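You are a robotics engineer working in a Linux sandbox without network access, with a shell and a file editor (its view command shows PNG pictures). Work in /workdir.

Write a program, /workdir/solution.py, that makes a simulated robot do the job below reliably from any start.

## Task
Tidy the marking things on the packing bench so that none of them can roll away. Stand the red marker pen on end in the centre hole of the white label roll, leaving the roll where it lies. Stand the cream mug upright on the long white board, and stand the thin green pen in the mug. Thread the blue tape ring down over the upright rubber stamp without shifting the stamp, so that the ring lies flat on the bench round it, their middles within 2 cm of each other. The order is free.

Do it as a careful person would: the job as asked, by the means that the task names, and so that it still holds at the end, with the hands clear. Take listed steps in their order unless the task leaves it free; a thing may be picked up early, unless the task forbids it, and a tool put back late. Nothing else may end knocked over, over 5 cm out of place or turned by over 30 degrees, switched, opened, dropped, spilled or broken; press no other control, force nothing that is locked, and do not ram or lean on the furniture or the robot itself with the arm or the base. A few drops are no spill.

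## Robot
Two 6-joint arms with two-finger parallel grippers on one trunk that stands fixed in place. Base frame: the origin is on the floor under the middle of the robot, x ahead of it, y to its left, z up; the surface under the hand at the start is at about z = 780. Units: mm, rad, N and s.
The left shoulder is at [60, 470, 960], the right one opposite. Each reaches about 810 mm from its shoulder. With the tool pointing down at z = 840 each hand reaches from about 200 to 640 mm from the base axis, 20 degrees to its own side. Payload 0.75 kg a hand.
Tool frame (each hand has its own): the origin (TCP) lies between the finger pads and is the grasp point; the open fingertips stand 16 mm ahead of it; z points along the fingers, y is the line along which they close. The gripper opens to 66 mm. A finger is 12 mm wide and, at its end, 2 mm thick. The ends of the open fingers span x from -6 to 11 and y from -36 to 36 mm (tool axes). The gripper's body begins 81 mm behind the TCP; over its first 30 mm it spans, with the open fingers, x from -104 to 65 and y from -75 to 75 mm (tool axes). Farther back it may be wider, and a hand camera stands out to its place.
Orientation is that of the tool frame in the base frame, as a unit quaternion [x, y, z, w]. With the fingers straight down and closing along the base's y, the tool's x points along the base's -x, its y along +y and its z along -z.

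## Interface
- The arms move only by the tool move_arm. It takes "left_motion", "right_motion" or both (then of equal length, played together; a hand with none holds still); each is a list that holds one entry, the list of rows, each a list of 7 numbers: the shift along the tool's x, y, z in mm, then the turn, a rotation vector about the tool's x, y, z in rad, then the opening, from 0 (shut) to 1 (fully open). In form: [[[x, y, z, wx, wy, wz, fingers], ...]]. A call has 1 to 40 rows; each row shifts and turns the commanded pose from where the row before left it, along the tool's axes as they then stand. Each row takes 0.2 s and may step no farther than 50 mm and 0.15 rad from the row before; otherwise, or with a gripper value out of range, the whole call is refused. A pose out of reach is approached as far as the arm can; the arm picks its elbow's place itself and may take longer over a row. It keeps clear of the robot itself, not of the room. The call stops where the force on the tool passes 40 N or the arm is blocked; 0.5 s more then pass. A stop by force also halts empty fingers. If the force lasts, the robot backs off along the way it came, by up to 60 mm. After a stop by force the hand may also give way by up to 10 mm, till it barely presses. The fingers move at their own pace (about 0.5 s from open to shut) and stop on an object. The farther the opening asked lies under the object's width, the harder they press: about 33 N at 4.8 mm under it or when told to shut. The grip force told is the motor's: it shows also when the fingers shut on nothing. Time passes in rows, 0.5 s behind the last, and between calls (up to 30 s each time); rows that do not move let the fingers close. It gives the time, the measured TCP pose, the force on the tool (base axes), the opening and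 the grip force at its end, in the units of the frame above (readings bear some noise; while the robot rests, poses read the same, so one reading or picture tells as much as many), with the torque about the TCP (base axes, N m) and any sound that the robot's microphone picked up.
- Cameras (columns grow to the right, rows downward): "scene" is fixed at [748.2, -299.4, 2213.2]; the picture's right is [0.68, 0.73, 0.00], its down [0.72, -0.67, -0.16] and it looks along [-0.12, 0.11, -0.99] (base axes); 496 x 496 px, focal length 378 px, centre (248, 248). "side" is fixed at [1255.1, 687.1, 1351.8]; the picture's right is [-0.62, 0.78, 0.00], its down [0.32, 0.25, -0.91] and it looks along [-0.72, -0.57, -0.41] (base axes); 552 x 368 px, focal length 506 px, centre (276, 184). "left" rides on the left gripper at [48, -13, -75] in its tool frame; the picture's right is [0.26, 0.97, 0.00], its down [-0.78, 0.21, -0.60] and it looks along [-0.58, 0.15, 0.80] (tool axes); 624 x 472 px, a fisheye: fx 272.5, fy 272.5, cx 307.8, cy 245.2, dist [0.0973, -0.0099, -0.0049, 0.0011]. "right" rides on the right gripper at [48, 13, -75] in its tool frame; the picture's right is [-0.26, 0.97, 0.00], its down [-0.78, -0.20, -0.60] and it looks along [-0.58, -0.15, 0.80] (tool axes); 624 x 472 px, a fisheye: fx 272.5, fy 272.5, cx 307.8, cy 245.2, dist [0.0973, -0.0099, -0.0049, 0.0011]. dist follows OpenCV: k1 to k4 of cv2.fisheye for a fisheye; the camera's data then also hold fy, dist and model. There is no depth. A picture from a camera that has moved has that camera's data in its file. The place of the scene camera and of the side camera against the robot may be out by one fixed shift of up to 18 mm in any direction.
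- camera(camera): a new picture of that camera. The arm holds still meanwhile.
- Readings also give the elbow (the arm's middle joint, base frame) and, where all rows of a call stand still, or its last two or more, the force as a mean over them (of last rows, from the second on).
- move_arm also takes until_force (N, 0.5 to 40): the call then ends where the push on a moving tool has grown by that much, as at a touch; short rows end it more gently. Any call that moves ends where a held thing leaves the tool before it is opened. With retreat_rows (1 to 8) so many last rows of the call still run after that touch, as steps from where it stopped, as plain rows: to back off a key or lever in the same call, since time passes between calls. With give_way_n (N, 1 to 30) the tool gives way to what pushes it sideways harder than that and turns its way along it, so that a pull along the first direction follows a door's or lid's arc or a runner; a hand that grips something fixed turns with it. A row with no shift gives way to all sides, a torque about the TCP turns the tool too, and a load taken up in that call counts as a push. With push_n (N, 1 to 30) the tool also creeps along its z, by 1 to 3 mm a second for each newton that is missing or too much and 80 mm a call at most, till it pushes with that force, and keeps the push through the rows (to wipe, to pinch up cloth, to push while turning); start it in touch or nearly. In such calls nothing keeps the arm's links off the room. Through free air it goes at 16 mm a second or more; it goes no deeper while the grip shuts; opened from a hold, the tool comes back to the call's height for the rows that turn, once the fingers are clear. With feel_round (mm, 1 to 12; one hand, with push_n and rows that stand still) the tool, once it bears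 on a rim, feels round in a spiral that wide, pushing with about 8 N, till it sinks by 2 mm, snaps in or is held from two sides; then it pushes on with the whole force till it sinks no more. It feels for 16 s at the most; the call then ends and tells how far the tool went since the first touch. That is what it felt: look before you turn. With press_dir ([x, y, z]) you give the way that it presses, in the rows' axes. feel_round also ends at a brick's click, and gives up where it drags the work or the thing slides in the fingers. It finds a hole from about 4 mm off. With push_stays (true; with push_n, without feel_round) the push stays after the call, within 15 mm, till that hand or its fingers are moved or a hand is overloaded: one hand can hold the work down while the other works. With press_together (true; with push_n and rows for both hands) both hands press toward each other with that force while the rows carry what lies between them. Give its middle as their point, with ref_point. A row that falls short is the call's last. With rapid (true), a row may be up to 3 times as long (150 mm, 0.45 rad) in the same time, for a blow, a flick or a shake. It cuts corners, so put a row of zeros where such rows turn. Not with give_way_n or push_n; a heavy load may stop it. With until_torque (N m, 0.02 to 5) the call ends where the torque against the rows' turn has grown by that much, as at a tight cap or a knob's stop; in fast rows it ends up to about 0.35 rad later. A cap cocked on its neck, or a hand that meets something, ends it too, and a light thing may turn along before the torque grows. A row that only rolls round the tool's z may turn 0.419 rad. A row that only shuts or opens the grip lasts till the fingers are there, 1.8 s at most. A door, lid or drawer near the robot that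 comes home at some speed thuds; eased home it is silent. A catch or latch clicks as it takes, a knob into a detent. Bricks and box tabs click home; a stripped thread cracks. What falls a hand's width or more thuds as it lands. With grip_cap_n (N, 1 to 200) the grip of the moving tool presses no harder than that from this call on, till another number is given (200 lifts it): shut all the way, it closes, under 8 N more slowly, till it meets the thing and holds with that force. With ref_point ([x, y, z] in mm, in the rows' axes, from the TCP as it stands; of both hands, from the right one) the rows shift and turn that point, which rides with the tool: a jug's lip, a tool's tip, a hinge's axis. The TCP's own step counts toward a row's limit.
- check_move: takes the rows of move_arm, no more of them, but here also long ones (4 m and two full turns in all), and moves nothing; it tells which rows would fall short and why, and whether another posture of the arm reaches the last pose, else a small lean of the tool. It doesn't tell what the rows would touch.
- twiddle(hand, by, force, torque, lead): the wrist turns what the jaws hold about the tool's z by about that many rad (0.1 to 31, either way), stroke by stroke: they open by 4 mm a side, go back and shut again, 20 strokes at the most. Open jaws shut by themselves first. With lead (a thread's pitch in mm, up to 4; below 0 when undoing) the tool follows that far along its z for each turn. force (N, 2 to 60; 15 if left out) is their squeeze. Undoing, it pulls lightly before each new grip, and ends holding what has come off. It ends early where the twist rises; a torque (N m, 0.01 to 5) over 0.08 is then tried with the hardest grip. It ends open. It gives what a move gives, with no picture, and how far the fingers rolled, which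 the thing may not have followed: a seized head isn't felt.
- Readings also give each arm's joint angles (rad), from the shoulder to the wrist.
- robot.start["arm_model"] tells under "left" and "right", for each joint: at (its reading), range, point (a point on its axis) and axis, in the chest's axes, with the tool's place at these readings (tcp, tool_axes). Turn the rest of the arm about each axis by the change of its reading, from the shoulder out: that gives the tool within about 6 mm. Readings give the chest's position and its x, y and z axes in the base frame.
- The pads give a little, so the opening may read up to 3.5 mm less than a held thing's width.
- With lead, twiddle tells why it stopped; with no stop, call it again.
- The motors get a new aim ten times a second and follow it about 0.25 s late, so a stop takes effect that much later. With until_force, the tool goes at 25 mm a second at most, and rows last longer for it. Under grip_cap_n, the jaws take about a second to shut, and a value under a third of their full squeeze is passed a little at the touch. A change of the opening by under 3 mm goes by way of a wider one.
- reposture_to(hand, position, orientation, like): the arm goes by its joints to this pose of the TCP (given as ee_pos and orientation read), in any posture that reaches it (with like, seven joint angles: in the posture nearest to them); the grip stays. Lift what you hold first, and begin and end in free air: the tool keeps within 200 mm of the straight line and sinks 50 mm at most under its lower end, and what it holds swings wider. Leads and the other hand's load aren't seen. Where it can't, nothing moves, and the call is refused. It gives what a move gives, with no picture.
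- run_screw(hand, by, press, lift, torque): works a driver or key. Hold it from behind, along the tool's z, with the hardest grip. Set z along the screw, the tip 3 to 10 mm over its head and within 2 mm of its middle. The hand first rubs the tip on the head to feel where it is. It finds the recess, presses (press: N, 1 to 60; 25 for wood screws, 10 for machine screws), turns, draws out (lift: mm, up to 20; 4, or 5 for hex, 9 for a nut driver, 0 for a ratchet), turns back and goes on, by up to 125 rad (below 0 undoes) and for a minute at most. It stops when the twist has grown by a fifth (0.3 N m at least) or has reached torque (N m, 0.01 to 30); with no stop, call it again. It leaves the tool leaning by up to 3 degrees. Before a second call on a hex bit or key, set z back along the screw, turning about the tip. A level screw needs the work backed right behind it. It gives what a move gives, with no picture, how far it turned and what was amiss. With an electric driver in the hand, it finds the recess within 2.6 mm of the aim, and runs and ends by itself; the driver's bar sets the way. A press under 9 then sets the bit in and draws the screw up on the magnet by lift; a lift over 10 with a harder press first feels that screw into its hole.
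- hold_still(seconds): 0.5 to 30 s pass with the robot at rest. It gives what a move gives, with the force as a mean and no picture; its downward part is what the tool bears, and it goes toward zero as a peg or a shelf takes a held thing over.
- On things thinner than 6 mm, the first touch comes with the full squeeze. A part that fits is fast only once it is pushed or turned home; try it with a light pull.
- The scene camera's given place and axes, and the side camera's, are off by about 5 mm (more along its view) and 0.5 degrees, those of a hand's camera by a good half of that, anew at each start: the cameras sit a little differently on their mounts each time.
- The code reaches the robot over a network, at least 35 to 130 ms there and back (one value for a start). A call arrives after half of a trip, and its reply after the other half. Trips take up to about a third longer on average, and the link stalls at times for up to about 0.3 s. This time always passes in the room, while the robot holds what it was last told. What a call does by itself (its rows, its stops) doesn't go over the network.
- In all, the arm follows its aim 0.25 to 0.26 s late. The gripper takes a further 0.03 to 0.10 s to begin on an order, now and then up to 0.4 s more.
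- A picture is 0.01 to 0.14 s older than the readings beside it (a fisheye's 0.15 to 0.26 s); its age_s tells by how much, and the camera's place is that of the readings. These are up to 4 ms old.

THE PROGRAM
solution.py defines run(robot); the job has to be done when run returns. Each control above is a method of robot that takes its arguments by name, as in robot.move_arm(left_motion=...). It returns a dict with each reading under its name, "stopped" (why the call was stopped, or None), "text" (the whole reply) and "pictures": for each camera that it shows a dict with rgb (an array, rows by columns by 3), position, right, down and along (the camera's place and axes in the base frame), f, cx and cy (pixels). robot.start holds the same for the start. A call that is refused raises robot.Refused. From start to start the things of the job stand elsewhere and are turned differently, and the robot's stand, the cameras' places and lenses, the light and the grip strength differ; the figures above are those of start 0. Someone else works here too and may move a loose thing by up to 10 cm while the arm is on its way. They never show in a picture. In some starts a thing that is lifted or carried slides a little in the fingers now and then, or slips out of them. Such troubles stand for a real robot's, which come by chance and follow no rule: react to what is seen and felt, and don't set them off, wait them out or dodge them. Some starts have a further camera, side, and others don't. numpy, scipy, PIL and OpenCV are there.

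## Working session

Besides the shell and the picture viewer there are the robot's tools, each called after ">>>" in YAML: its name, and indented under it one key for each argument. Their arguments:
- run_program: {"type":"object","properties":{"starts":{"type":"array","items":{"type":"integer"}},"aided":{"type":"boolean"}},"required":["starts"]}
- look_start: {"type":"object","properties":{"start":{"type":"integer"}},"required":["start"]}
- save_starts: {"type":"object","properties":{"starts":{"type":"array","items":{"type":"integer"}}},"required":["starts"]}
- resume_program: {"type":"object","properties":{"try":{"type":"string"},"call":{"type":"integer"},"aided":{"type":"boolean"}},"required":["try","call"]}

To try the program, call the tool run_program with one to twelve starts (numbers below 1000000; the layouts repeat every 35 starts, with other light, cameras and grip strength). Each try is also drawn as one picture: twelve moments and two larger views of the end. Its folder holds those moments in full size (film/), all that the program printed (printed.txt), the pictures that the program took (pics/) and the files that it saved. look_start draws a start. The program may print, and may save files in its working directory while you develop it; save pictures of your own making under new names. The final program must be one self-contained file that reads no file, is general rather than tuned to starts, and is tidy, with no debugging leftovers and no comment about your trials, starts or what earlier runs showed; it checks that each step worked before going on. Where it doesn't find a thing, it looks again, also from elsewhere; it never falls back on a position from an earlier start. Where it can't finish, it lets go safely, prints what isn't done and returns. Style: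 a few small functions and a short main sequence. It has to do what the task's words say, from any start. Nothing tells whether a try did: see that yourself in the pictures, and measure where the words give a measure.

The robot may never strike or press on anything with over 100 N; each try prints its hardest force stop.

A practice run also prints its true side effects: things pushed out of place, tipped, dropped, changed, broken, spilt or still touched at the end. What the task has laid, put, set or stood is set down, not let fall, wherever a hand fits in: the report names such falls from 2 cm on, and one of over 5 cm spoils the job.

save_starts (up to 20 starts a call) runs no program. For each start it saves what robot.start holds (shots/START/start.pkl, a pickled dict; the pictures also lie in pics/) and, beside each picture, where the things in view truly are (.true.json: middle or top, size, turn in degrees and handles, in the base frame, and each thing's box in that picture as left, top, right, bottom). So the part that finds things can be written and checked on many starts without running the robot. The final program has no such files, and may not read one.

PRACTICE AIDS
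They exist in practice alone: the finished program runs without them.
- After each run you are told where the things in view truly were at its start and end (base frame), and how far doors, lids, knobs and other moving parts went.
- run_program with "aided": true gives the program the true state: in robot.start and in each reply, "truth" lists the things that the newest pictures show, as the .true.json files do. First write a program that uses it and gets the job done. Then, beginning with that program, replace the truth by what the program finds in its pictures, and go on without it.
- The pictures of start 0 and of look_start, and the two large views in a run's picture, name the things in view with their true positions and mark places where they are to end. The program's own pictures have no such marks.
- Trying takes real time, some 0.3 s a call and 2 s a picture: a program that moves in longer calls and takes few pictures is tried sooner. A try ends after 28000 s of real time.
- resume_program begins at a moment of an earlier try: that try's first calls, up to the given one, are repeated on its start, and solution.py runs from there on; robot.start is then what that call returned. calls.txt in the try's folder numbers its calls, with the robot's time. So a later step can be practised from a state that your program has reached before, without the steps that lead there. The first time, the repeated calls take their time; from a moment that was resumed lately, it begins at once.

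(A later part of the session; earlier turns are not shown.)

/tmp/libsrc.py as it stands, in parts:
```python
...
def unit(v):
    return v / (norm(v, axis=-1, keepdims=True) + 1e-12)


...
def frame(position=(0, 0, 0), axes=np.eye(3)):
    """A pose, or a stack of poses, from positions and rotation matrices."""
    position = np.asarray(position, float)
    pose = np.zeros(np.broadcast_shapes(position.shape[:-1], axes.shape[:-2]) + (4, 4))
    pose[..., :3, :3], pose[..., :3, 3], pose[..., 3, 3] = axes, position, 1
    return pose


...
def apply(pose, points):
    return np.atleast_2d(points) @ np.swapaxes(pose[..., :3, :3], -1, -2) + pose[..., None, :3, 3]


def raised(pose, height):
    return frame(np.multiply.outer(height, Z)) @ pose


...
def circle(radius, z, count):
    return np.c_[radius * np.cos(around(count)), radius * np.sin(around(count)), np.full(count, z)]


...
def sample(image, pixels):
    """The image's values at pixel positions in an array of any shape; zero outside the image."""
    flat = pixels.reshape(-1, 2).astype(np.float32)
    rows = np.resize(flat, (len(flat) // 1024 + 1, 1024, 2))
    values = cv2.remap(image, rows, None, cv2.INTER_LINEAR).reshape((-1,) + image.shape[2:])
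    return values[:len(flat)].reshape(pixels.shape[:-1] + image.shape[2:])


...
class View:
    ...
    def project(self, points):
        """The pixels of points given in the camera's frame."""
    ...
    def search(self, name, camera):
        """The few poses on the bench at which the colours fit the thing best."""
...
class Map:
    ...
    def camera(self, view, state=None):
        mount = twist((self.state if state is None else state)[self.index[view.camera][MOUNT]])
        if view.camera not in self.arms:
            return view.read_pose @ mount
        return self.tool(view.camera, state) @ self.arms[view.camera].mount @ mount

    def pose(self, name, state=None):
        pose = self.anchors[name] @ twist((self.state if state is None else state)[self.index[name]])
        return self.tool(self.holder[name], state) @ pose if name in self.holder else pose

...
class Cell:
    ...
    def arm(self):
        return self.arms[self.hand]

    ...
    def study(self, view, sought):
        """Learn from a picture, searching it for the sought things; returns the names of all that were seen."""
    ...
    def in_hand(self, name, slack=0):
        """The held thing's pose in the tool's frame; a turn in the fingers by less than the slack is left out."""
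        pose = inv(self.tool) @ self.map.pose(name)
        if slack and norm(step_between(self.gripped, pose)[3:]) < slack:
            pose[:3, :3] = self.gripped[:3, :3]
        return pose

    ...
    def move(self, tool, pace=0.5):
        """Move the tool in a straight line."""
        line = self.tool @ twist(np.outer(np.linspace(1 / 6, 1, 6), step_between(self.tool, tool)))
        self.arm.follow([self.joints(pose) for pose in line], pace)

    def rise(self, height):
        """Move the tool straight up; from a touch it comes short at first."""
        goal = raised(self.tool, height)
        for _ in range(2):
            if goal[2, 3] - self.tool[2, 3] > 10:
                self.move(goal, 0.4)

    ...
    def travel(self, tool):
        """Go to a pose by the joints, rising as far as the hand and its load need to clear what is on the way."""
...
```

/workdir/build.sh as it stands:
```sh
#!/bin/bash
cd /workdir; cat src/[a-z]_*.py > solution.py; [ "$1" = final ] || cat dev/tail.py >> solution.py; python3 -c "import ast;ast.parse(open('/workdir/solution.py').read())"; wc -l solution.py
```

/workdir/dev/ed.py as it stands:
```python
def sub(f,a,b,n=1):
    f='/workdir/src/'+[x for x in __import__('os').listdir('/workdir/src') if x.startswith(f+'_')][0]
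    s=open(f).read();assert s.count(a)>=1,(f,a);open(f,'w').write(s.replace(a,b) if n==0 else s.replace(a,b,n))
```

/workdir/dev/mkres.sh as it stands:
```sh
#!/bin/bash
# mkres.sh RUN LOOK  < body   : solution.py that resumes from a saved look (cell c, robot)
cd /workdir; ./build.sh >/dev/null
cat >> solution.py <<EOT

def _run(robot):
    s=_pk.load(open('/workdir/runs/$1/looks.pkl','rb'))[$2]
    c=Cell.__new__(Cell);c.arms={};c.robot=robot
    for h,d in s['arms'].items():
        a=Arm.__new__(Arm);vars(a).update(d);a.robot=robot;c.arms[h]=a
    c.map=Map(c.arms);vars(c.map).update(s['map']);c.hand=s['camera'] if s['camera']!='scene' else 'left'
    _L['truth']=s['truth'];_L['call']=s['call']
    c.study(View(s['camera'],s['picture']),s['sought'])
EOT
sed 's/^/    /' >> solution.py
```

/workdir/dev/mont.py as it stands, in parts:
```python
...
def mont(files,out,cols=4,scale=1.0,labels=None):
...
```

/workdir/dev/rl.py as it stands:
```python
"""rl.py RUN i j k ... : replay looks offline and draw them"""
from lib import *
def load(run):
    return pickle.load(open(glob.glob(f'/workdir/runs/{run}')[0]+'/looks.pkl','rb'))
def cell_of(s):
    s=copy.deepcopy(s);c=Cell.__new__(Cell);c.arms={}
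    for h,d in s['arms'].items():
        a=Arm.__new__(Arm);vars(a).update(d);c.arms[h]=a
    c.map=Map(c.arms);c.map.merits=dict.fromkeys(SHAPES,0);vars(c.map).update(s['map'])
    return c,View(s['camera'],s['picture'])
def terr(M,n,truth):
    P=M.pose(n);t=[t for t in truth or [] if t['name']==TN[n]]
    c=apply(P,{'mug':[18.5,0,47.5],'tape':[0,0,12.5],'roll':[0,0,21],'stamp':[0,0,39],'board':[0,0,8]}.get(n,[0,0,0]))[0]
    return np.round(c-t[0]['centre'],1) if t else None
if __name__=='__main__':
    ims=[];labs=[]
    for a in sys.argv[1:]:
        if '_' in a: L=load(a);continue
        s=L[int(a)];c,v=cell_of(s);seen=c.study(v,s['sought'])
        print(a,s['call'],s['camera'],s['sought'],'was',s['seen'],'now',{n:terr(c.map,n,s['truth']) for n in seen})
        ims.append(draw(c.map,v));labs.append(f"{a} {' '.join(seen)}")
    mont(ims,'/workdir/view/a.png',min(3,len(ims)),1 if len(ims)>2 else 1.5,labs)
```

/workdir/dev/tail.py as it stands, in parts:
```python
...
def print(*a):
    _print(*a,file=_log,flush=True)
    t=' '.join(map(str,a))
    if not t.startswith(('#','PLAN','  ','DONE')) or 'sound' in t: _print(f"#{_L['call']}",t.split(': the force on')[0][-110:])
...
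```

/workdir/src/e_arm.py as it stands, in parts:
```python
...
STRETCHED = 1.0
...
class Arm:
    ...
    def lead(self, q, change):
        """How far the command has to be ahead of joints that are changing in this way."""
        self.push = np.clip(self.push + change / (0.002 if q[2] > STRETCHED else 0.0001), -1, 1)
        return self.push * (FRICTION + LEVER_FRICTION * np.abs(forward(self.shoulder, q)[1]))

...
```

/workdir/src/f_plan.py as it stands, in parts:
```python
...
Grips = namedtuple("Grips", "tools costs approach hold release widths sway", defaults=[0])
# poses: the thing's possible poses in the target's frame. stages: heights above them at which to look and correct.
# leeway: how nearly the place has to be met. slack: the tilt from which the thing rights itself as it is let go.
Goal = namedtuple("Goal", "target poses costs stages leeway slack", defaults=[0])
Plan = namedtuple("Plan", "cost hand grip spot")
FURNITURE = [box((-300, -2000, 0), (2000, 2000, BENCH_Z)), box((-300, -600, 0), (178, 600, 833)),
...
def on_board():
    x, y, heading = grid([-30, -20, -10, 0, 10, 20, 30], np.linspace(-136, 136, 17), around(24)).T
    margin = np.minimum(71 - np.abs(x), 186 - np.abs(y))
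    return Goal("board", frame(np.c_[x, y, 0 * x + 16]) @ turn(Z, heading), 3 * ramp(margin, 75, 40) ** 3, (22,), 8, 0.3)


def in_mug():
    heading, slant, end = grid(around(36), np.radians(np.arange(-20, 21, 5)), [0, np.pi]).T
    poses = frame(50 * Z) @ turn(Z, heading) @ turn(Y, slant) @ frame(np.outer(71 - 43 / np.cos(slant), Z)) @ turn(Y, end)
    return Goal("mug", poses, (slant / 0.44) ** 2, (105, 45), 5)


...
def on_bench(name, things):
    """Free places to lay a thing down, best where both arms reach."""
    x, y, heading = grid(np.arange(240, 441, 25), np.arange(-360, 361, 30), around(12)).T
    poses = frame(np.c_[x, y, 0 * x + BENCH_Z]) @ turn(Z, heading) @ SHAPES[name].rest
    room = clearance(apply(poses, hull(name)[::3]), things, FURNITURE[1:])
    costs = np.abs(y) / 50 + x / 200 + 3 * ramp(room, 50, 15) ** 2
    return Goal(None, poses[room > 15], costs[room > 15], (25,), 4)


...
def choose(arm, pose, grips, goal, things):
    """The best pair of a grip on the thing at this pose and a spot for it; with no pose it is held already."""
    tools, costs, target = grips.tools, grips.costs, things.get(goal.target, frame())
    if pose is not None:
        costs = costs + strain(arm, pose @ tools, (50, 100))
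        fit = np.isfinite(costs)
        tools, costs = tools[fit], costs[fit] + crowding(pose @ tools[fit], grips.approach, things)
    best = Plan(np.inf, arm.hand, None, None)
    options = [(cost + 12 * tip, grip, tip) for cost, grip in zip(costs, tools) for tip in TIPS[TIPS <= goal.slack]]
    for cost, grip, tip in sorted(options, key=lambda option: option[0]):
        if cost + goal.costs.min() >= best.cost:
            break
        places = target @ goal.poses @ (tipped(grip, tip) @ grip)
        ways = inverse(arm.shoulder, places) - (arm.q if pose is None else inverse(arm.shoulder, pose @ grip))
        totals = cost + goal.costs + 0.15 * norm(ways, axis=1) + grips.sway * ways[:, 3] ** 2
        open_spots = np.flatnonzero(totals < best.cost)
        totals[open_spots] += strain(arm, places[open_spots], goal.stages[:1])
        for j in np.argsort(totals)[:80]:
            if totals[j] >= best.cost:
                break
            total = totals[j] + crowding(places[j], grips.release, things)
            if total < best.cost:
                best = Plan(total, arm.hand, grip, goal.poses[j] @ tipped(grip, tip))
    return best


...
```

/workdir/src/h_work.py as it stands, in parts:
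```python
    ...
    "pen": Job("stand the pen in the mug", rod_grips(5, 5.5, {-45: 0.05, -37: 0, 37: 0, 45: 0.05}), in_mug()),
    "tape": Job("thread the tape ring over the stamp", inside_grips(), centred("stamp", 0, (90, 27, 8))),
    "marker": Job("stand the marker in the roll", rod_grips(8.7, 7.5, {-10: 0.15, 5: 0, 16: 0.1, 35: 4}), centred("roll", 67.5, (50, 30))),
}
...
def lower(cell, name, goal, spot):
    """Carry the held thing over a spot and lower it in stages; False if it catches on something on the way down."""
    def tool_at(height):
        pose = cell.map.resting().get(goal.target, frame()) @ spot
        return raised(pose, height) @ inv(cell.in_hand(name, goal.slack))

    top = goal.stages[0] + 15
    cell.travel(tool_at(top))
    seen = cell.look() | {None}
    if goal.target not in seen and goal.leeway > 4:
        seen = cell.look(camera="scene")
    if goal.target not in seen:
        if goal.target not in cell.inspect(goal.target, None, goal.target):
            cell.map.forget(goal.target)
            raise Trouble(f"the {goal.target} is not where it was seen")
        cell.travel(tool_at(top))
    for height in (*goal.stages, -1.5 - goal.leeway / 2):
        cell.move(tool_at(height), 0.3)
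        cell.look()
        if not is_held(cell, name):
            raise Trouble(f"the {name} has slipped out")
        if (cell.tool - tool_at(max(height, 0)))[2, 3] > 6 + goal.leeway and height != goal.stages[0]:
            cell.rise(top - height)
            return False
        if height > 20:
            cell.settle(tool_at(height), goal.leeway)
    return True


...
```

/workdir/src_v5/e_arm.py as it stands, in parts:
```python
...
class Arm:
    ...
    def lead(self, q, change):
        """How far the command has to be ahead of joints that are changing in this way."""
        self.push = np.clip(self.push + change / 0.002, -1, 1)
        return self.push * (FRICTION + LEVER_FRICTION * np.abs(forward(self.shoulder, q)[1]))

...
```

View /workdir/view/a.png

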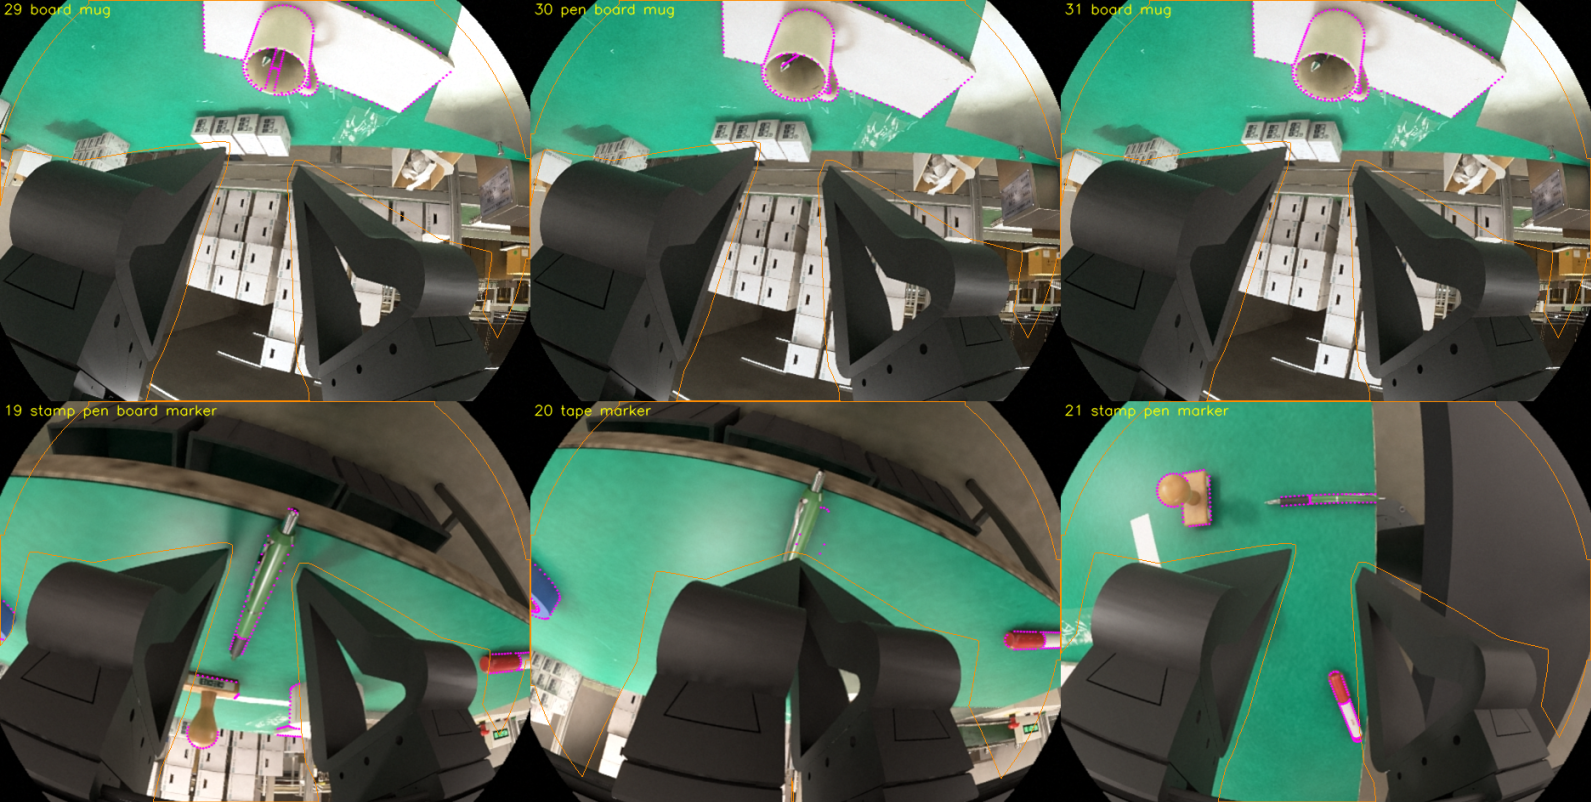

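```bash
cd /workdir/dev && cat > t_inmug.py <<'E'
from rl import *
import re
P={0:[],1:[]};ims=[]
for d in sorted(glob.glob('/workdir/runs/02[1-9]_*')):
    L=load(os.path.basename(d));T=open(d+'/log.txt').read().split('\n')
    for a,b in zip(T,T[1:]):
        m=re.search(r'LOOK(\d+)',a)
        if m and (b.startswith('DONE? mug True') or b.startswith('DONE? pen')):
            s=L[int(m[1])];c,v=cell_of(s);c.study(v,[])
            mouth=np.vstack([circle(r,95,4*r) for r in range(2,32,2)]);px=v.project(apply(inv(c.map.camera(v))@c.map.pose('mug'),mouth))
            red=v.rgb[...,0];rat=sample(red/(cv2.morphologyEx(red,cv2.MORPH_CLOSE,np.ones((15,15)))+1),px)
            r,g,_=sample(v.rgb,px).T;gr=(g-r)/(g+20)
            P[int('pen' in b)].append([np.mean(rat<.75),np.mean(rat<.6),np.mean(rat<.5),np.mean(gr>np.median(gr)+.18),np.mean(gr>np.median(gr)+.12)])
            x,y=px.mean(0).astype(int);ims.append((int('pen' in b),cv2.getRectSubPix(v.picture['rgb'][...,::-1].copy(),(110,110),(float(x),float(y)))))
for k in P: print(k);print((np.array(P[k]).T*1000).round().astype(int))
ims=[i for k,i in sorted(ims,key=lambda e:e[0])];mont(ims,'/workdir/view/a.png',12,1,['']*len(ims))
E
timeout 550 python3 t_inmug.py
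```

```text
0
[[14 28  0 25 19  0 19 21  0 25 17  7 30 11 31  0 10  0 24 22 25 29 40]
 [ 0  0  0  1  0  0  0  2  0  0  0  0  3  0  4  0  0  0  9  0  0  1  9]
 [ 0  0  0  0  0  0  0  0  0  0  0  0  0  0  0  0  0  0  0  0  0  0  0]
 [ 0  0  0  0  0  0  0  0  0  0  0  0  0  0  0  0  0  0  0  0  0  0  0]
 [ 0  0  0  0  0  0  0  0  0  0  0  0  0  0  0  0  0  0  0  0  0  0  0]]
1
[[132 112 116 208 173  92 165 231  72 172  88 238 133 146 130  52 154 107 141 134  86 116 238]
 [ 51  38  14  40  52  51  12  62  54  46  14  69  27  75  53   1  44  50  53  65  11  40  72]
 [ 14  11   1   2   3  36   0  22  39   7   0  24   2  44  21   0  10  32  26   9   0   0   5]
 [102  91  35 180 140  16 168 135  32 105  50 121 173 139 131  42 130  11 104 100  84 108 138]
 [114 118  44 206 170  23 196 164  41 127  60 170 214 175 160  56 162  22 126 134 100 135 160]]
```

View /workdir/view/a.png

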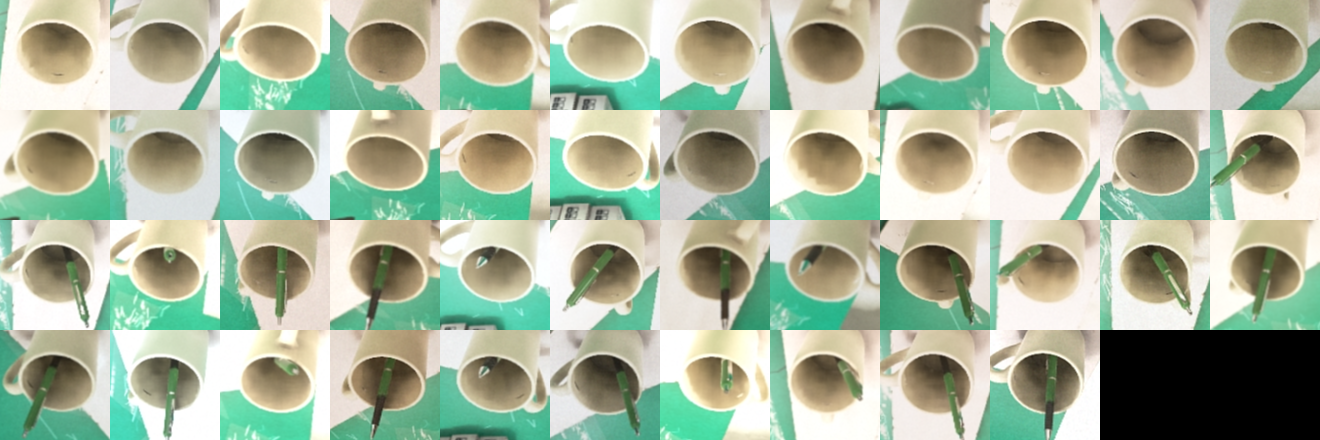

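```bash
cd /workdir/dev && cat > /tmp/e.py <<'E'
from ed import sub
sub('h','np.median(greenness) + 0.18) > 0.015','np.median(greenness) + 0.12) > 0.006')
sub('h','{-45: 0.05, -37: 0, 37: 0, 45: 0.05}','{-45: 0.55, -37: 0.5, 37: 0, 45: 0.05}')
E
PYTHONPATH=. python3 /tmp/e.py; ./mkres.sh 024_start44 8 <<'E'
c.gripped=c.in_hand('mug')
T=c.tool
c.move(frame([5,-3,15])@T,0.3)
c.move(frame([-8,5,20])@T,0.3)
c.rise(30)
c.move(frame([8,-5,30])@T,0.3)
c.travel(frame([-120,120,60])@T)
c.travel(frame([0,0,30])@T)
c.travel(frame([-120,120,30])@T)
E
```

```text
(no output)
```

>>> resume_program:
  try: "024_start44"
  call: 15
  aided: true

```text
start 44: the program crashed; ended at 70 s after 7 calls; force stops 6, the hardest at 40 N; side effects: mug is still touched; picture: runs/025_start44/film.png
truly, at the start (base frame, mm): marker pen middle [339.0, 114.0, 789.0], turned -87.0 degrees; large label roll middle [410.0, 100.0, 801.0], turned -90.0 degrees; mug middle [275.0, 420.0, 827.0], turned 167.0 degrees; stop board middle [732.0, 127.0, 789.0], turned 150.0 degrees; pen middle [255.0, -4.0, 785.0], turned 87.0 degrees; masking tape middle [304.0, -269.0, 792.0], turned 167.0 degrees; packing bench top top [550.0, -390.0, 780.0], turned -90.0 degrees; rubber stamp middle [414.0, -161.0, 819.0], turned -90.0 degrees; backing paper strip middle [485.0, 50.0, 780.0], its own corners [[457.0, 132.0, 780.0], [484.0, -36.0, 781.0], [513.0, -32.0, 781.0], [487.0, 136.0, 780.0]], 100% lying open
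truly, at the end (base frame, mm): marker pen middle [339.0, 114.0, 789.0], turned -87.0 degrees; large label roll middle [410.0, 100.0, 801.0], turned -90.0 degrees; mug middle [711.0, 137.0, 866.0], turned 48.0 degrees; stop board middle [732.0, 127.0, 789.0], turned 150.0 degrees; pen middle [255.0, -4.0, 785.0], turned 87.0 degrees; masking tape middle [304.0, -269.0, 792.0], turned 167.0 degrees; packing bench top top [550.0, -390.0, 780.0], turned -90.0 degrees; backing paper strip middle [485.0, 50.0, 780.0], its own corners [[457.0, 132.0, 780.0], [484.0, -36.0, 781.0], [513.0, -32.0, 781.0], [487.0, 136.0, 780.0]], 100% lying open; bulb box flap middle [914.0, -21.0, 804.0], turned to 0.0 degrees (shut 0.0, open 150.0); bulb box flap middle [901.0, -78.0, 804.0], turned to 0.0 degrees (shut 0.0, open 150.0); bulb box middle [962.0, -23.0, 807.0], turned -93.0 degrees; bulb box flap middle [903.0, -139.0, 804.0], turned to 0.0 degrees (shut 0.0, open 150.0); bulb box middle [949.0, -80.0, 807.0], turned -93.0 degrees; bulb box flap middle [892.0, -196.0, 804.0], turned to 0.0 degrees (shut 0.0, open 150.0); rubber stamp middle [414.0, -161.0, 819.0], turned -90.0 degrees; bulb box middle [951.0, -141.0, 807.0], turned -94.0 degrees
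truly, parts that move: bulb box flap turns from 0 (shut) to 150 (open) degrees: 0 at the start, 0 to 0 on the way, 0 at the end; bulb box flap turns from 0 (shut) to 150 (open) degrees: 0 at the start, 0 to 0 on the way, 0 at the end; bulb box flap turns from 0 (shut) to 150 (open) degrees: 0 at the start, 0 to 0 on the way, 0 at the end; bulb box flap turns from 0 (shut) to 150 (open) degrees: 0 at the start, 0 to 0 on the way, 0 at the end
Traceback (most recent call last):
  File "solution.py", line 1281, in run
    try: _run(_Proxy(robot));_print('picks',_L.get('picks'))
         ~~~~^^^^^^^^^^^^^^^
  File "solution.py", line 1295, in _run
    c.move(frame([-8,5,20])@T,0.3)
    ~~~~~~^^^^^^^^^^^^^^^^^^^^^^^^
  File "solution.py", line 1270, in g
    r=_move(s,tool,*a,**k);T=s.tool
  File "solution.py", line 951, in move
    self.arm.follow([self.joints(pose) for pose in line], pace)
    ~~~~~~~~~~~~~~~^^^^^^^^^^^^^^^^^^^^^^^^^^^^^^^^^^^^^^^^^^^^
  File "solution.py", line 740, in follow
    raise Trouble(f"the {self.hand} arm {stopped}")
<run_path>.Trouble: the left arm stopped in row 5 (left hand): the force on the tool passed its limit at 40 N (the readings are from after the stop); the commanded pose is now the measured one
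```

```bash
cd /workdir; cut -c1-190 runs/$(ls runs | tail -1)/log.txt
```

```text
#15 LOOK0 left [] 0.4s fing=None | mug* q0.97 [5.6 0.9 1.1] tilt 14/12 | board q1.0 [ 4.1 -1.  -0.9] tilt 0/0 MISSED 
#16 t=58.9 l <module>/_run/move n=5 p=[686.4, 94.8, 918.3] F=[-30.8, 18.8, -3.9] w=6.0 gf=21.4  
     miss [ 1.8 -1.9  4.8] [  5. -17.  -1.] offs [ -0. -35.  13.  12. -14.  -1.] q [-0.57  1.02  0.59  0.15  0.73 -0.26]
#17 t=60.8 l <module>/_run/move n=19 p=[684.4, 96.2, 918.0] F=[-11.8, 8.0, -1.2] w=6.0 gf=20.7 stopped in row 7 (left hand): the force on the tool passed its limit at 40 N (the readings are 
#18 t=62.6 l <module>/_run/move n=19 p=[682.1, 97.6, 915.4] F=[7.8, -5.3, 1.7] w=6.0 gf=21.7 stopped in row 7 (left hand): the force on the tool passed its limit at 40 N (the readings are fr
#19 t=64.3 l <module>/_run/move n=19 p=[680.8, 97.2, 913.3] F=[-24.0, 15.6, -5.3] w=6.0 gf=21.1 stopped in row 6 (left hand): the force on the tool passed its limit at 40 N (the readings are
#20 t=66.2 l <module>/_run/move n=19 p=[681.0, 97.8, 912.6] F=[3.0, -2.0, 0.6] w=6.0 gf=20.7 stopped in row 7 (left hand): the force on the tool passed its limit at 40 N (the readings are fr
#21 t=68.3 l <module>/_run/move n=19 p=[678.9, 98.3, 910.4] F=[-21.9, 13.6, -3.6] w=6.0 gf=20.9 stopped in row 8 (left hand): the force on the tool passed its limit at 40 N (the readings are
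#22 t=69.9 l <module>/_run/move n=19 p=[679.7, 97.5, 909.1] F=[-21.6, 13.6, -4.5] w=6.0 gf=21.2 stopped in row 5 (left hand): the force on the tool passed its limit at 40 N (the readings are
```

```bash
cd /workdir/dev && cat > /tmp/e.py <<'E'
from ed import sub
sub('e','change / (0.002 if q[2] > STRETCHED else 0.0001)','change / 0.002')
sub('f','''# poses: the thing's possible poses in the target's frame. stages: heights above them at which to look and correct.
# leeway: how nearly the place has to be met. slack: the tilt from which the thing rights itself as it is let go.
Goal = namedtuple("Goal", "target poses costs stages leeway slack", defaults=[0])''','''# poses: the thing's possible poses in the target's frame. stages: heights above them at which to look and correct.
# leeway: how nearly the place has to be met. slack: the tilt from which the thing rights itself as it is let go.
# glide: how far it goes outwards for each mm down, which spares a stretched arm from drawing in under load.
Goal = namedtuple("Goal", "target poses costs stages leeway slack glide", defaults=[0, 0])''')
sub('f','(22,), 8, 0.3)','(37,), 8, 0.3, 0.6)')
sub('f','(105, 45), 5)','(120, 105, 45), 5)')
sub('f','(25,), 4)','(40, 25), 4)')
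sub('f','goal.stages[:1])','[goal.stages[0] - 15])')
sub('h','(90, 27, 8)','(105, 90, 27, 8)')
sub('h','(50, 30)','(65, 50, 30)')
sub('h','''        return raised(pose, height) @ inv(cell.in_hand(name, goal.slack))

    top = goal.stages[0] + 15
''','''        inwards = unit((cell.arm.shoulder - pose[:3, 3]) * [1, 1, 0])
        return frame(height * Z + max(height, 0) * goal.glide * inwards) @ pose @ inv(cell.in_hand(name, goal.slack))

    top, *stages = goal.stages
''')
sub('h','for height in (*goal.stages, -1.5','for height in (*stages, -1.5')
sub('h','and height != goal.stages[0]:','and height < top - 20:')
E
PYTHONPATH=. python3 /tmp/e.py; cd ..; ./build.sh
```

```text
1284 solution.py
```

>>> run_program:
  starts: [44,50,51,52,53,54,72,79]
  aided: true

```text
start 44: the program ran to its end; ended at 277 s after 124 calls; force stops 1, the hardest at 40 N; side effects: none; picture: runs/026_start44/film.png
truly, at the start (base frame, mm): marker pen middle [339.0, 114.0, 789.0], turned -87.0 degrees; large label roll middle [410.0, 100.0, 801.0], turned -90.0 degrees; mug middle [275.0, 420.0, 827.0], turned 167.0 degrees; stop board middle [732.0, 127.0, 789.0], turned 150.0 degrees; pen middle [255.0, -4.0, 785.0], turned 87.0 degrees; masking tape middle [304.0, -269.0, 792.0], turned 167.0 degrees; packing bench top top [550.0, -390.0, 780.0], turned -90.0 degrees; rubber stamp middle [414.0, -161.0, 819.0], turned -90.0 degrees; backing paper strip middle [485.0, 50.0, 780.0], its own corners [[457.0, 132.0, 780.0], [484.0, -36.0, 781.0], [513.0, -32.0, 781.0], [487.0, 136.0, 780.0]], 100% lying open
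truly, at the end (base frame, mm): marker pen middle [410.0, 100.0, 847.0], turned -114.0 degrees; large label roll middle [410.0, 100.0, 801.0], turned -90.0 degrees; mug middle [726.0, 121.0, 844.0], turned 39.0 degrees; stop board middle [732.0, 127.0, 789.0], turned 150.0 degrees; pen middle [703.0, 109.0, 862.0], turned 176.0 degrees; masking tape middle [415.0, -161.0, 792.0], turned 177.0 degrees; packing bench top top [550.0, -390.0, 780.0], turned -90.0 degrees
truly, parts that move: bulb box flap turns from 0 (shut) to 150 (open) degrees: 0 at the start, 0 to 0 on the way, 0 at the end; bulb box flap turns from 0 (shut) to 150 (open) degrees: 0 at the start, 0 to 0 on the way, 0 at the end; bulb box flap turns from 0 (shut) to 150 (open) degrees: 0 at the start, 0 to 0 on the way, 0 at the end; bulb box flap turns from 0 (shut) to 150 (open) degrees: 0 at the start, 0 to 0 on the way, 0 at the end
picks  mug pen tape marker marker

start 50: the program ran to its end; ended at 274 s after 131 calls; force stops 0; side effects: none; picture: runs/026_start50/film.png
truly, at the start (base frame, mm): marker pen middle [391.0, 293.0, 789.0], turned 179.0 degrees; large label roll middle [429.0, 89.0, 801.0], turned 1.0 degrees; mug middle [521.0, 459.0, 827.0], turned 101.0 degrees; stop board middle [757.0, 177.0, 789.0], turned -128.0 degrees; pen middle [314.0, -55.0, 785.0], turned -40.0 degrees; masking tape middle [504.0, -226.0, 792.0], turned 163.0 degrees; packing bench top top [600.0, -390.0, 780.0], turned -90.0 degrees; rubber stamp middle [485.0, -107.0, 819.0], turned -90.0 degrees; backing paper strip middle [535.0, 50.0, 780.0], its own corners [[507.0, 132.0, 780.0], [534.0, -36.0, 781.0], [563.0, -32.0, 781.0], [537.0, 136.0, 780.0]], 100%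 lying open
truly, at the end (base frame, mm): marker pen middle [430.0, 89.0, 848.0], turned -87.0 degrees; large label roll middle [429.0, 89.0, 801.0], turned 1.0 degrees; mug middle [680.0, 253.0, 845.0], turned 13.0 degrees; stop board middle [757.0, 177.0, 789.0], turned -128.0 degrees; pen middle [655.0, 253.0, 863.0], turned -46.0 degrees; masking tape middle [486.0, -108.0, 792.0], turned 170.0 degrees; packing bench top top [600.0, -390.0, 780.0], turned -90.0 degrees
truly, parts that move: bulb box flap turns from 0 (shut) to 150 (open) degrees: 0 at the start, 0 to 0 on the way, 0 at the end; bulb box flap turns from 0 (shut) to 150 (open) degrees: 0 at the start, 0 to 0 on the way, 0 at the end; bulb box flap turns from 0 (shut) to 150 (open) degrees: 0 at the start, 0 to 0 on the way, 0 at the end; bulb box flap turns from 0 (shut) to 150 (open) degrees: 0 at the start, 0 to 0 on the way, 0 at the end; bulb box flap turns from 0 (shut) to 150 (open) degrees: 0 at the start, 0 to 0 on the way, 0 at the end
picks  mug pen pen tape marker

start 51: the program ran to its end; ended at 231 s after 115 calls; force stops 0; side effects: none; picture: runs/026_start51/film.png
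truly, at the start (base frame, mm): marker pen middle [268.0, 275.0, 789.0], turned -115.0 degrees; large label roll middle [397.0, 49.0, 801.0], turned 90.0 degrees; mug middle [450.0, 226.0, 827.0], turned 162.0 degrees; stop board middle [737.0, 110.0, 788.0], turned 91.0 degrees; pen middle [296.0, 6.0, 785.0], turned 84.0 degrees; masking tape middle [334.0, -173.0, 792.0], turned 180.0 degrees; packing bench top top [550.0, -390.0, 780.0], turned -90.0 degrees; rubber stamp middle [358.0, -61.0, 819.0], turned -90.0 degrees; backing paper strip middle [485.0, 50.0, 780.0], its own corners [[457.0, 132.0, 780.0], [484.0, -36.0, 781.0], [513.0, -32.0, 781.0], [487.0, 136.0, 780.0]], 100% lying open
truly, at the end (base frame, mm): marker pen middle [396.0, 50.0, 847.0], turned -102.0 degrees; large label roll middle [397.0, 49.0, 801.0], turned 90.0 degrees; mug middle [599.0, 126.0, 843.0], turned 166.0 degrees; stop board middle [737.0, 110.0, 788.0], turned 91.0 degrees; pen middle [637.0, 125.0, 869.0], turned 10.0 degrees; masking tape middle [358.0, -61.0, 792.0], turned -176.0 degrees; packing bench top top [550.0, -390.0, 780.0], turned -90.0 degrees; paper scrap middle [469.0, -768.0, 780.0], turned -90.0 degrees
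truly, parts that move: bulb box flap turns from 0 (shut) to 150 (open) degrees: 0 at the start, 0 to 0 on the way, 0 at the end; bulb box flap turns from 0 (shut) to 150 (open) degrees: 0 at the start, 0 to 0 on the way, 0 at the end; bulb box flap turns from 0 (shut) to 150 (open) degrees: 0 at the start, 0 to 0 on the way, 0 at the end; bulb box flap turns from 0 (shut) to 150 (open) degrees: 0 at the start, 0 to 0 on the way, 0 at the end
picks  mug pen tape tape marker

start 52: the program ran to its end; ended at 301 s after 133 calls; force stops 0; side effects: none; picture: runs/026_start52/film.png
truly, at the start (base frame, mm): marker pen middle [245.0, 282.0, 789.0], turned 130.0 degrees; large label roll middle [409.0, 44.0, 801.0], turned 1.0 degrees; mug middle [413.0, 417.0, 827.0], turned -24.0 degrees; stop board middle [729.0, 132.0, 789.0], turned -14.0 degrees; pen middle [280.0, 46.0, 785.0], turned 154.0 degrees; masking tape middle [295.0, -271.0, 792.0], turned -111.0 degrees; packing bench top top [550.0, -390.0, 780.0], turned -90.0 degrees; rubber stamp middle [452.0, -187.0, 819.0], turned -90.0 degrees; backing paper strip middle [485.0, 50.0, 780.0], its own corners [[457.0, 132.0, 780.0], [484.0, -36.0, 781.0], [513.0, -32.0, 781.0], [487.0, 136.0, 780.0]], 100% lying open
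truly, at the end (base frame, mm): marker pen middle [406.0, 41.0, 847.0], turned 18.0 degrees; large label roll middle [409.0, 44.0, 801.0], turned 1.0 degrees; mug middle [756.0, 245.0, 845.0], turned 4.0 degrees; stop board middle [729.0, 132.0, 789.0], turned -14.0 degrees; pen middle [716.0, 253.0, 872.0], turned 157.0 degrees; masking tape middle [453.0, -188.0, 792.0], turned -80.0 degrees; packing bench top top [550.0, -390.0, 780.0], turned -90.0 degrees
truly, parts that move: bulb box flap turns from 0 (shut) to 150 (open) degrees: 0 at the start, 0 to 0 on the way, 0 at the end; bulb box flap turns from 0 (shut) to 150 (open) degrees: 0 at the start, 0 to 0 on the way, 0 at the end; bulb box flap turns from 0 (shut) to 150 (open) degrees: 0 at the start, 0 to 0 on the way, 0 at the end; bulb box flap turns from 0 (shut) to 150 (open) degrees: 0 at the start, 0 to 0 on the way, 0 at the end
picks  mug pen pen pen tape marker marker

start 53: the program ran to its end; ended at 198 s after 102 calls; force stops 0; side effects: none; picture: runs/026_start53/film.png
truly, at the start (base frame, mm): marker pen middle [261.0, 267.0, 789.0], turned -132.0 degrees; large label roll middle [388.0, 43.0, 801.0], turned 68.0 degrees; mug middle [488.0, 429.0, 827.0], turned 14.0 degrees; stop board middle [723.0, 82.0, 789.0], turned 9.0 degrees; pen middle [258.0, -52.0, 785.0], turned 45.0 degrees; masking tape middle [358.0, -320.0, 792.0], turned -159.0 degrees; packing bench top top [550.0, -440.0, 780.0], turned -90.0 degrees; rubber stamp middle [364.0, -99.0, 819.0], turned -90.0 degrees; backing paper strip middle [485.0, 0.0, 780.0], its own corners [[457.0, 82.0, 780.0], [484.0, -86.0, 781.0], [513.0, -82.0, 781.0], [487.0, 86.0, 780.0]], 100% lying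 open
truly, at the end (base frame, mm): marker pen middle [387.0, 44.0, 847.0], turned -101.0 degrees; large label roll middle [388.0, 43.0, 801.0], turned 68.0 degrees; mug middle [696.0, 180.0, 845.0], turned -69.0 degrees; stop board middle [723.0, 82.0, 789.0], turned 9.0 degrees; pen middle [666.0, 200.0, 872.0], turned 169.0 degrees; masking tape middle [364.0, -100.0, 792.0], turned -134.0 degrees; packing bench top top [550.0, -440.0, 780.0], turned -90.0 degrees
truly, parts that move: cartoner's emergency stop slides from 0 (shut) to 8 (open) mm: 0 at the start, 0 to 0 on the way, 0 at the end; bulb box flap turns from 0 (shut) to 150 (open) degrees: 0 at the start, 0 to 0 on the way, 0 at the end; bulb box flap turns from 0 (shut) to 150 (open) degrees: 0 at the start, 0 to 0 on the way, 0 at the end; bulb box flap turns from 0 (shut) to 150 (open) degrees: 0 at the start, 0 to 0 on the way, 0 at the end
picks  mug pen tape marker

start 54: the program ran to its end; ended at 218 s after 103 calls; force stops 0; side effects: none; picture: runs/026_start54/film.png
truly, at the start (base frame, mm): marker pen middle [363.0, 156.0, 789.0], turned 71.0 degrees; large label roll middle [460.0, 150.0, 801.0], turned -90.0 degrees; mug middle [390.0, 484.0, 827.0], turned -69.0 degrees; stop board middle [724.0, 139.0, 788.0], turned 147.0 degrees; pen middle [301.0, 17.0, 785.0], turned -170.0 degrees; masking tape middle [354.0, -251.0, 792.0], turned -86.0 degrees; packing bench top top [600.0, -340.0, 780.0], turned -90.0 degrees; rubber stamp middle [386.0, -131.0, 819.0], turned -90.0 degrees; backing paper strip middle [535.0, 100.0, 780.0], its own corners [[507.0, 182.0, 780.0], [534.0, 14.0, 781.0], [563.0, 18.0, 781.0], [537.0, 186.0, 780.0]],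 100% lying open
truly, at the end (base frame, mm): marker pen middle [460.0, 147.0, 847.0], turned 42.0 degrees; large label roll middle [460.0, 150.0, 801.0], turned -90.0 degrees; mug middle [654.0, 75.0, 843.0], turned 177.0 degrees; stop board middle [724.0, 139.0, 788.0], turned 147.0 degrees; pen middle [659.0, 91.0, 869.0], turned 119.0 degrees; masking tape middle [385.0, -131.0, 792.0], turned -69.0 degrees; packing bench top top [600.0, -340.0, 780.0], turned -90.0 degrees; paper scrap middle [519.0, -718.0, 780.0], turned -90.0 degrees
truly, parts that move: bulb box flap turns from 0 (shut) to 150 (open) degrees: 0 at the start, 0 to 0 on the way, 0 at the end; bulb box flap turns from 0 (shut) to 150 (open) degrees: 0 at the start, 0 to 0 on the way, 0 at the end; bulb box flap turns from 0 (shut) to 150 (open) degrees: 0 at the start, 0 to 0 on the way, 0 at the end; bulb box flap turns from 0 (shut) to 150 (open) degrees: 0 at the start, 0 to 0 on the way, 0 at the end
picks  mug pen tape marker

start 72: the program ran to its end; ended at 280 s after 131 calls; force stops 0; side effects: none; picture: runs/026_start72/film.png
truly, at the start (base frame, mm): marker pen middle [327.0, 142.0, 789.0], turned 166.0 degrees; large label roll middle [410.0, 50.0, 801.0], turned -90.0 degrees; mug middle [281.0, 295.0, 827.0], turned 121.0 degrees; stop board middle [714.0, 101.0, 789.0], turned 157.0 degrees; pen middle [279.0, 21.0, 785.0], turned -161.0 degrees; masking tape middle [256.0, -171.0, 792.0], turned -146.0 degrees; packing bench top top [550.0, -440.0, 780.0], turned -90.0 degrees; rubber stamp middle [429.0, -149.0, 819.0], turned -90.0 degrees; backing paper strip middle [485.0, 0.0, 780.0], its own corners [[457.0, 82.0, 780.0],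 [484.0, -86.0, 781.0], [513.0, -82.0, 781.0], [487.0, 86.0, 780.0]], 100% lying open
truly, at the end (base frame, mm): marker pen middle [409.0, 53.0, 847.0], turned -112.0 degrees; large label roll middle [410.0, 50.0, 801.0], turned -90.0 degrees; mug middle [734.0, 215.0, 845.0], turned 164.0 degrees; stop board middle [714.0, 101.0, 789.0], turned 157.0 degrees; pen middle [733.0, 205.0, 870.0], turned 14.0 degrees; masking tape middle [428.0, -149.0, 792.0], turned 175.0 degrees; packing bench top top [550.0, -440.0, 780.0], turned -90.0 degrees
truly, parts that move: bulb box flap turns from 0 (shut) to 150 (open) degrees: 0 at the start, 0 to 0 on the way, 0 at the end; bulb box flap turns from 0 (shut) to 150 (open) degrees: 0 at the start, 0 to 0 on the way, 0 at the end; bulb box flap turns from 0 (shut) to 150 (open) degrees: 0 at the start, 0 to 0 on the way, 0 at the end
#14 eft arm stopped in row 9 (left hand): the held thing left the tool; the commanded pose is now the measured one
picks  mug mug mug pen tape marker

start 79: the program ran to its end; ended at 273 s after 125 calls; force stops 0; side effects: none; picture: runs/026_start79/film.png
truly, at the start (base frame, mm): marker pen middle [339.0, 114.0, 789.0], turned -87.0 degrees; large label roll middle [410.0, 100.0, 801.0], turned -90.0 degrees; mug middle [275.0, 420.0, 827.0], turned 167.0 degrees; stop board middle [732.0, 127.0, 789.0], turned 150.0 degrees; pen middle [255.0, -4.0, 785.0], turned 87.0 degrees; masking tape middle [304.0, -269.0, 792.0], turned 167.0 degrees; packing bench top top [550.0, -390.0, 780.0], turned -90.0 degrees; rubber stamp middle [414.0, -161.0, 819.0], turned -90.0 degrees; backing paper strip middle [485.0, 50.0, 780.0], its own corners [[457.0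, 132.0, 780.0], [484.0, -36.0, 781.0], [513.0, -32.0, 781.0], [487.0, 136.0, 780.0]], 100% lying open
truly, at the end (base frame, mm): marker pen middle [409.0, 102.0, 847.0], turned -114.0 degrees; large label roll middle [410.0, 100.0, 801.0], turned -90.0 degrees; mug middle [694.0, 64.0, 844.0], turned -83.0 degrees; stop board middle [732.0, 127.0, 789.0], turned 150.0 degrees; pen middle [668.0, 83.0, 871.0], turned 174.0 degrees; masking tape middle [415.0, -161.0, 792.0], turned 178.0 degrees; packing bench top top [550.0, -390.0, 780.0], turned -90.0 degrees
truly, parts that move: bulb box flap turns from 0 (shut) to 150 (open) degrees: 0 at the start, 0 to 0 on the way, 0 at the end; bulb box flap turns from 0 (shut) to 150 (open) degrees: 0 at the start, 0 to 0 on the way, 0 at the end; bulb box flap turns from 0 (shut) to 150 (open) degrees: 0 at the start, 0 to 0 on the way, 0 at the end; bulb box flap turns from 0 (shut) to 150 (open) degrees: 0 at the start, 0 to 0 on the way, 0 at the end
picks  mug pen tape marker marker
```

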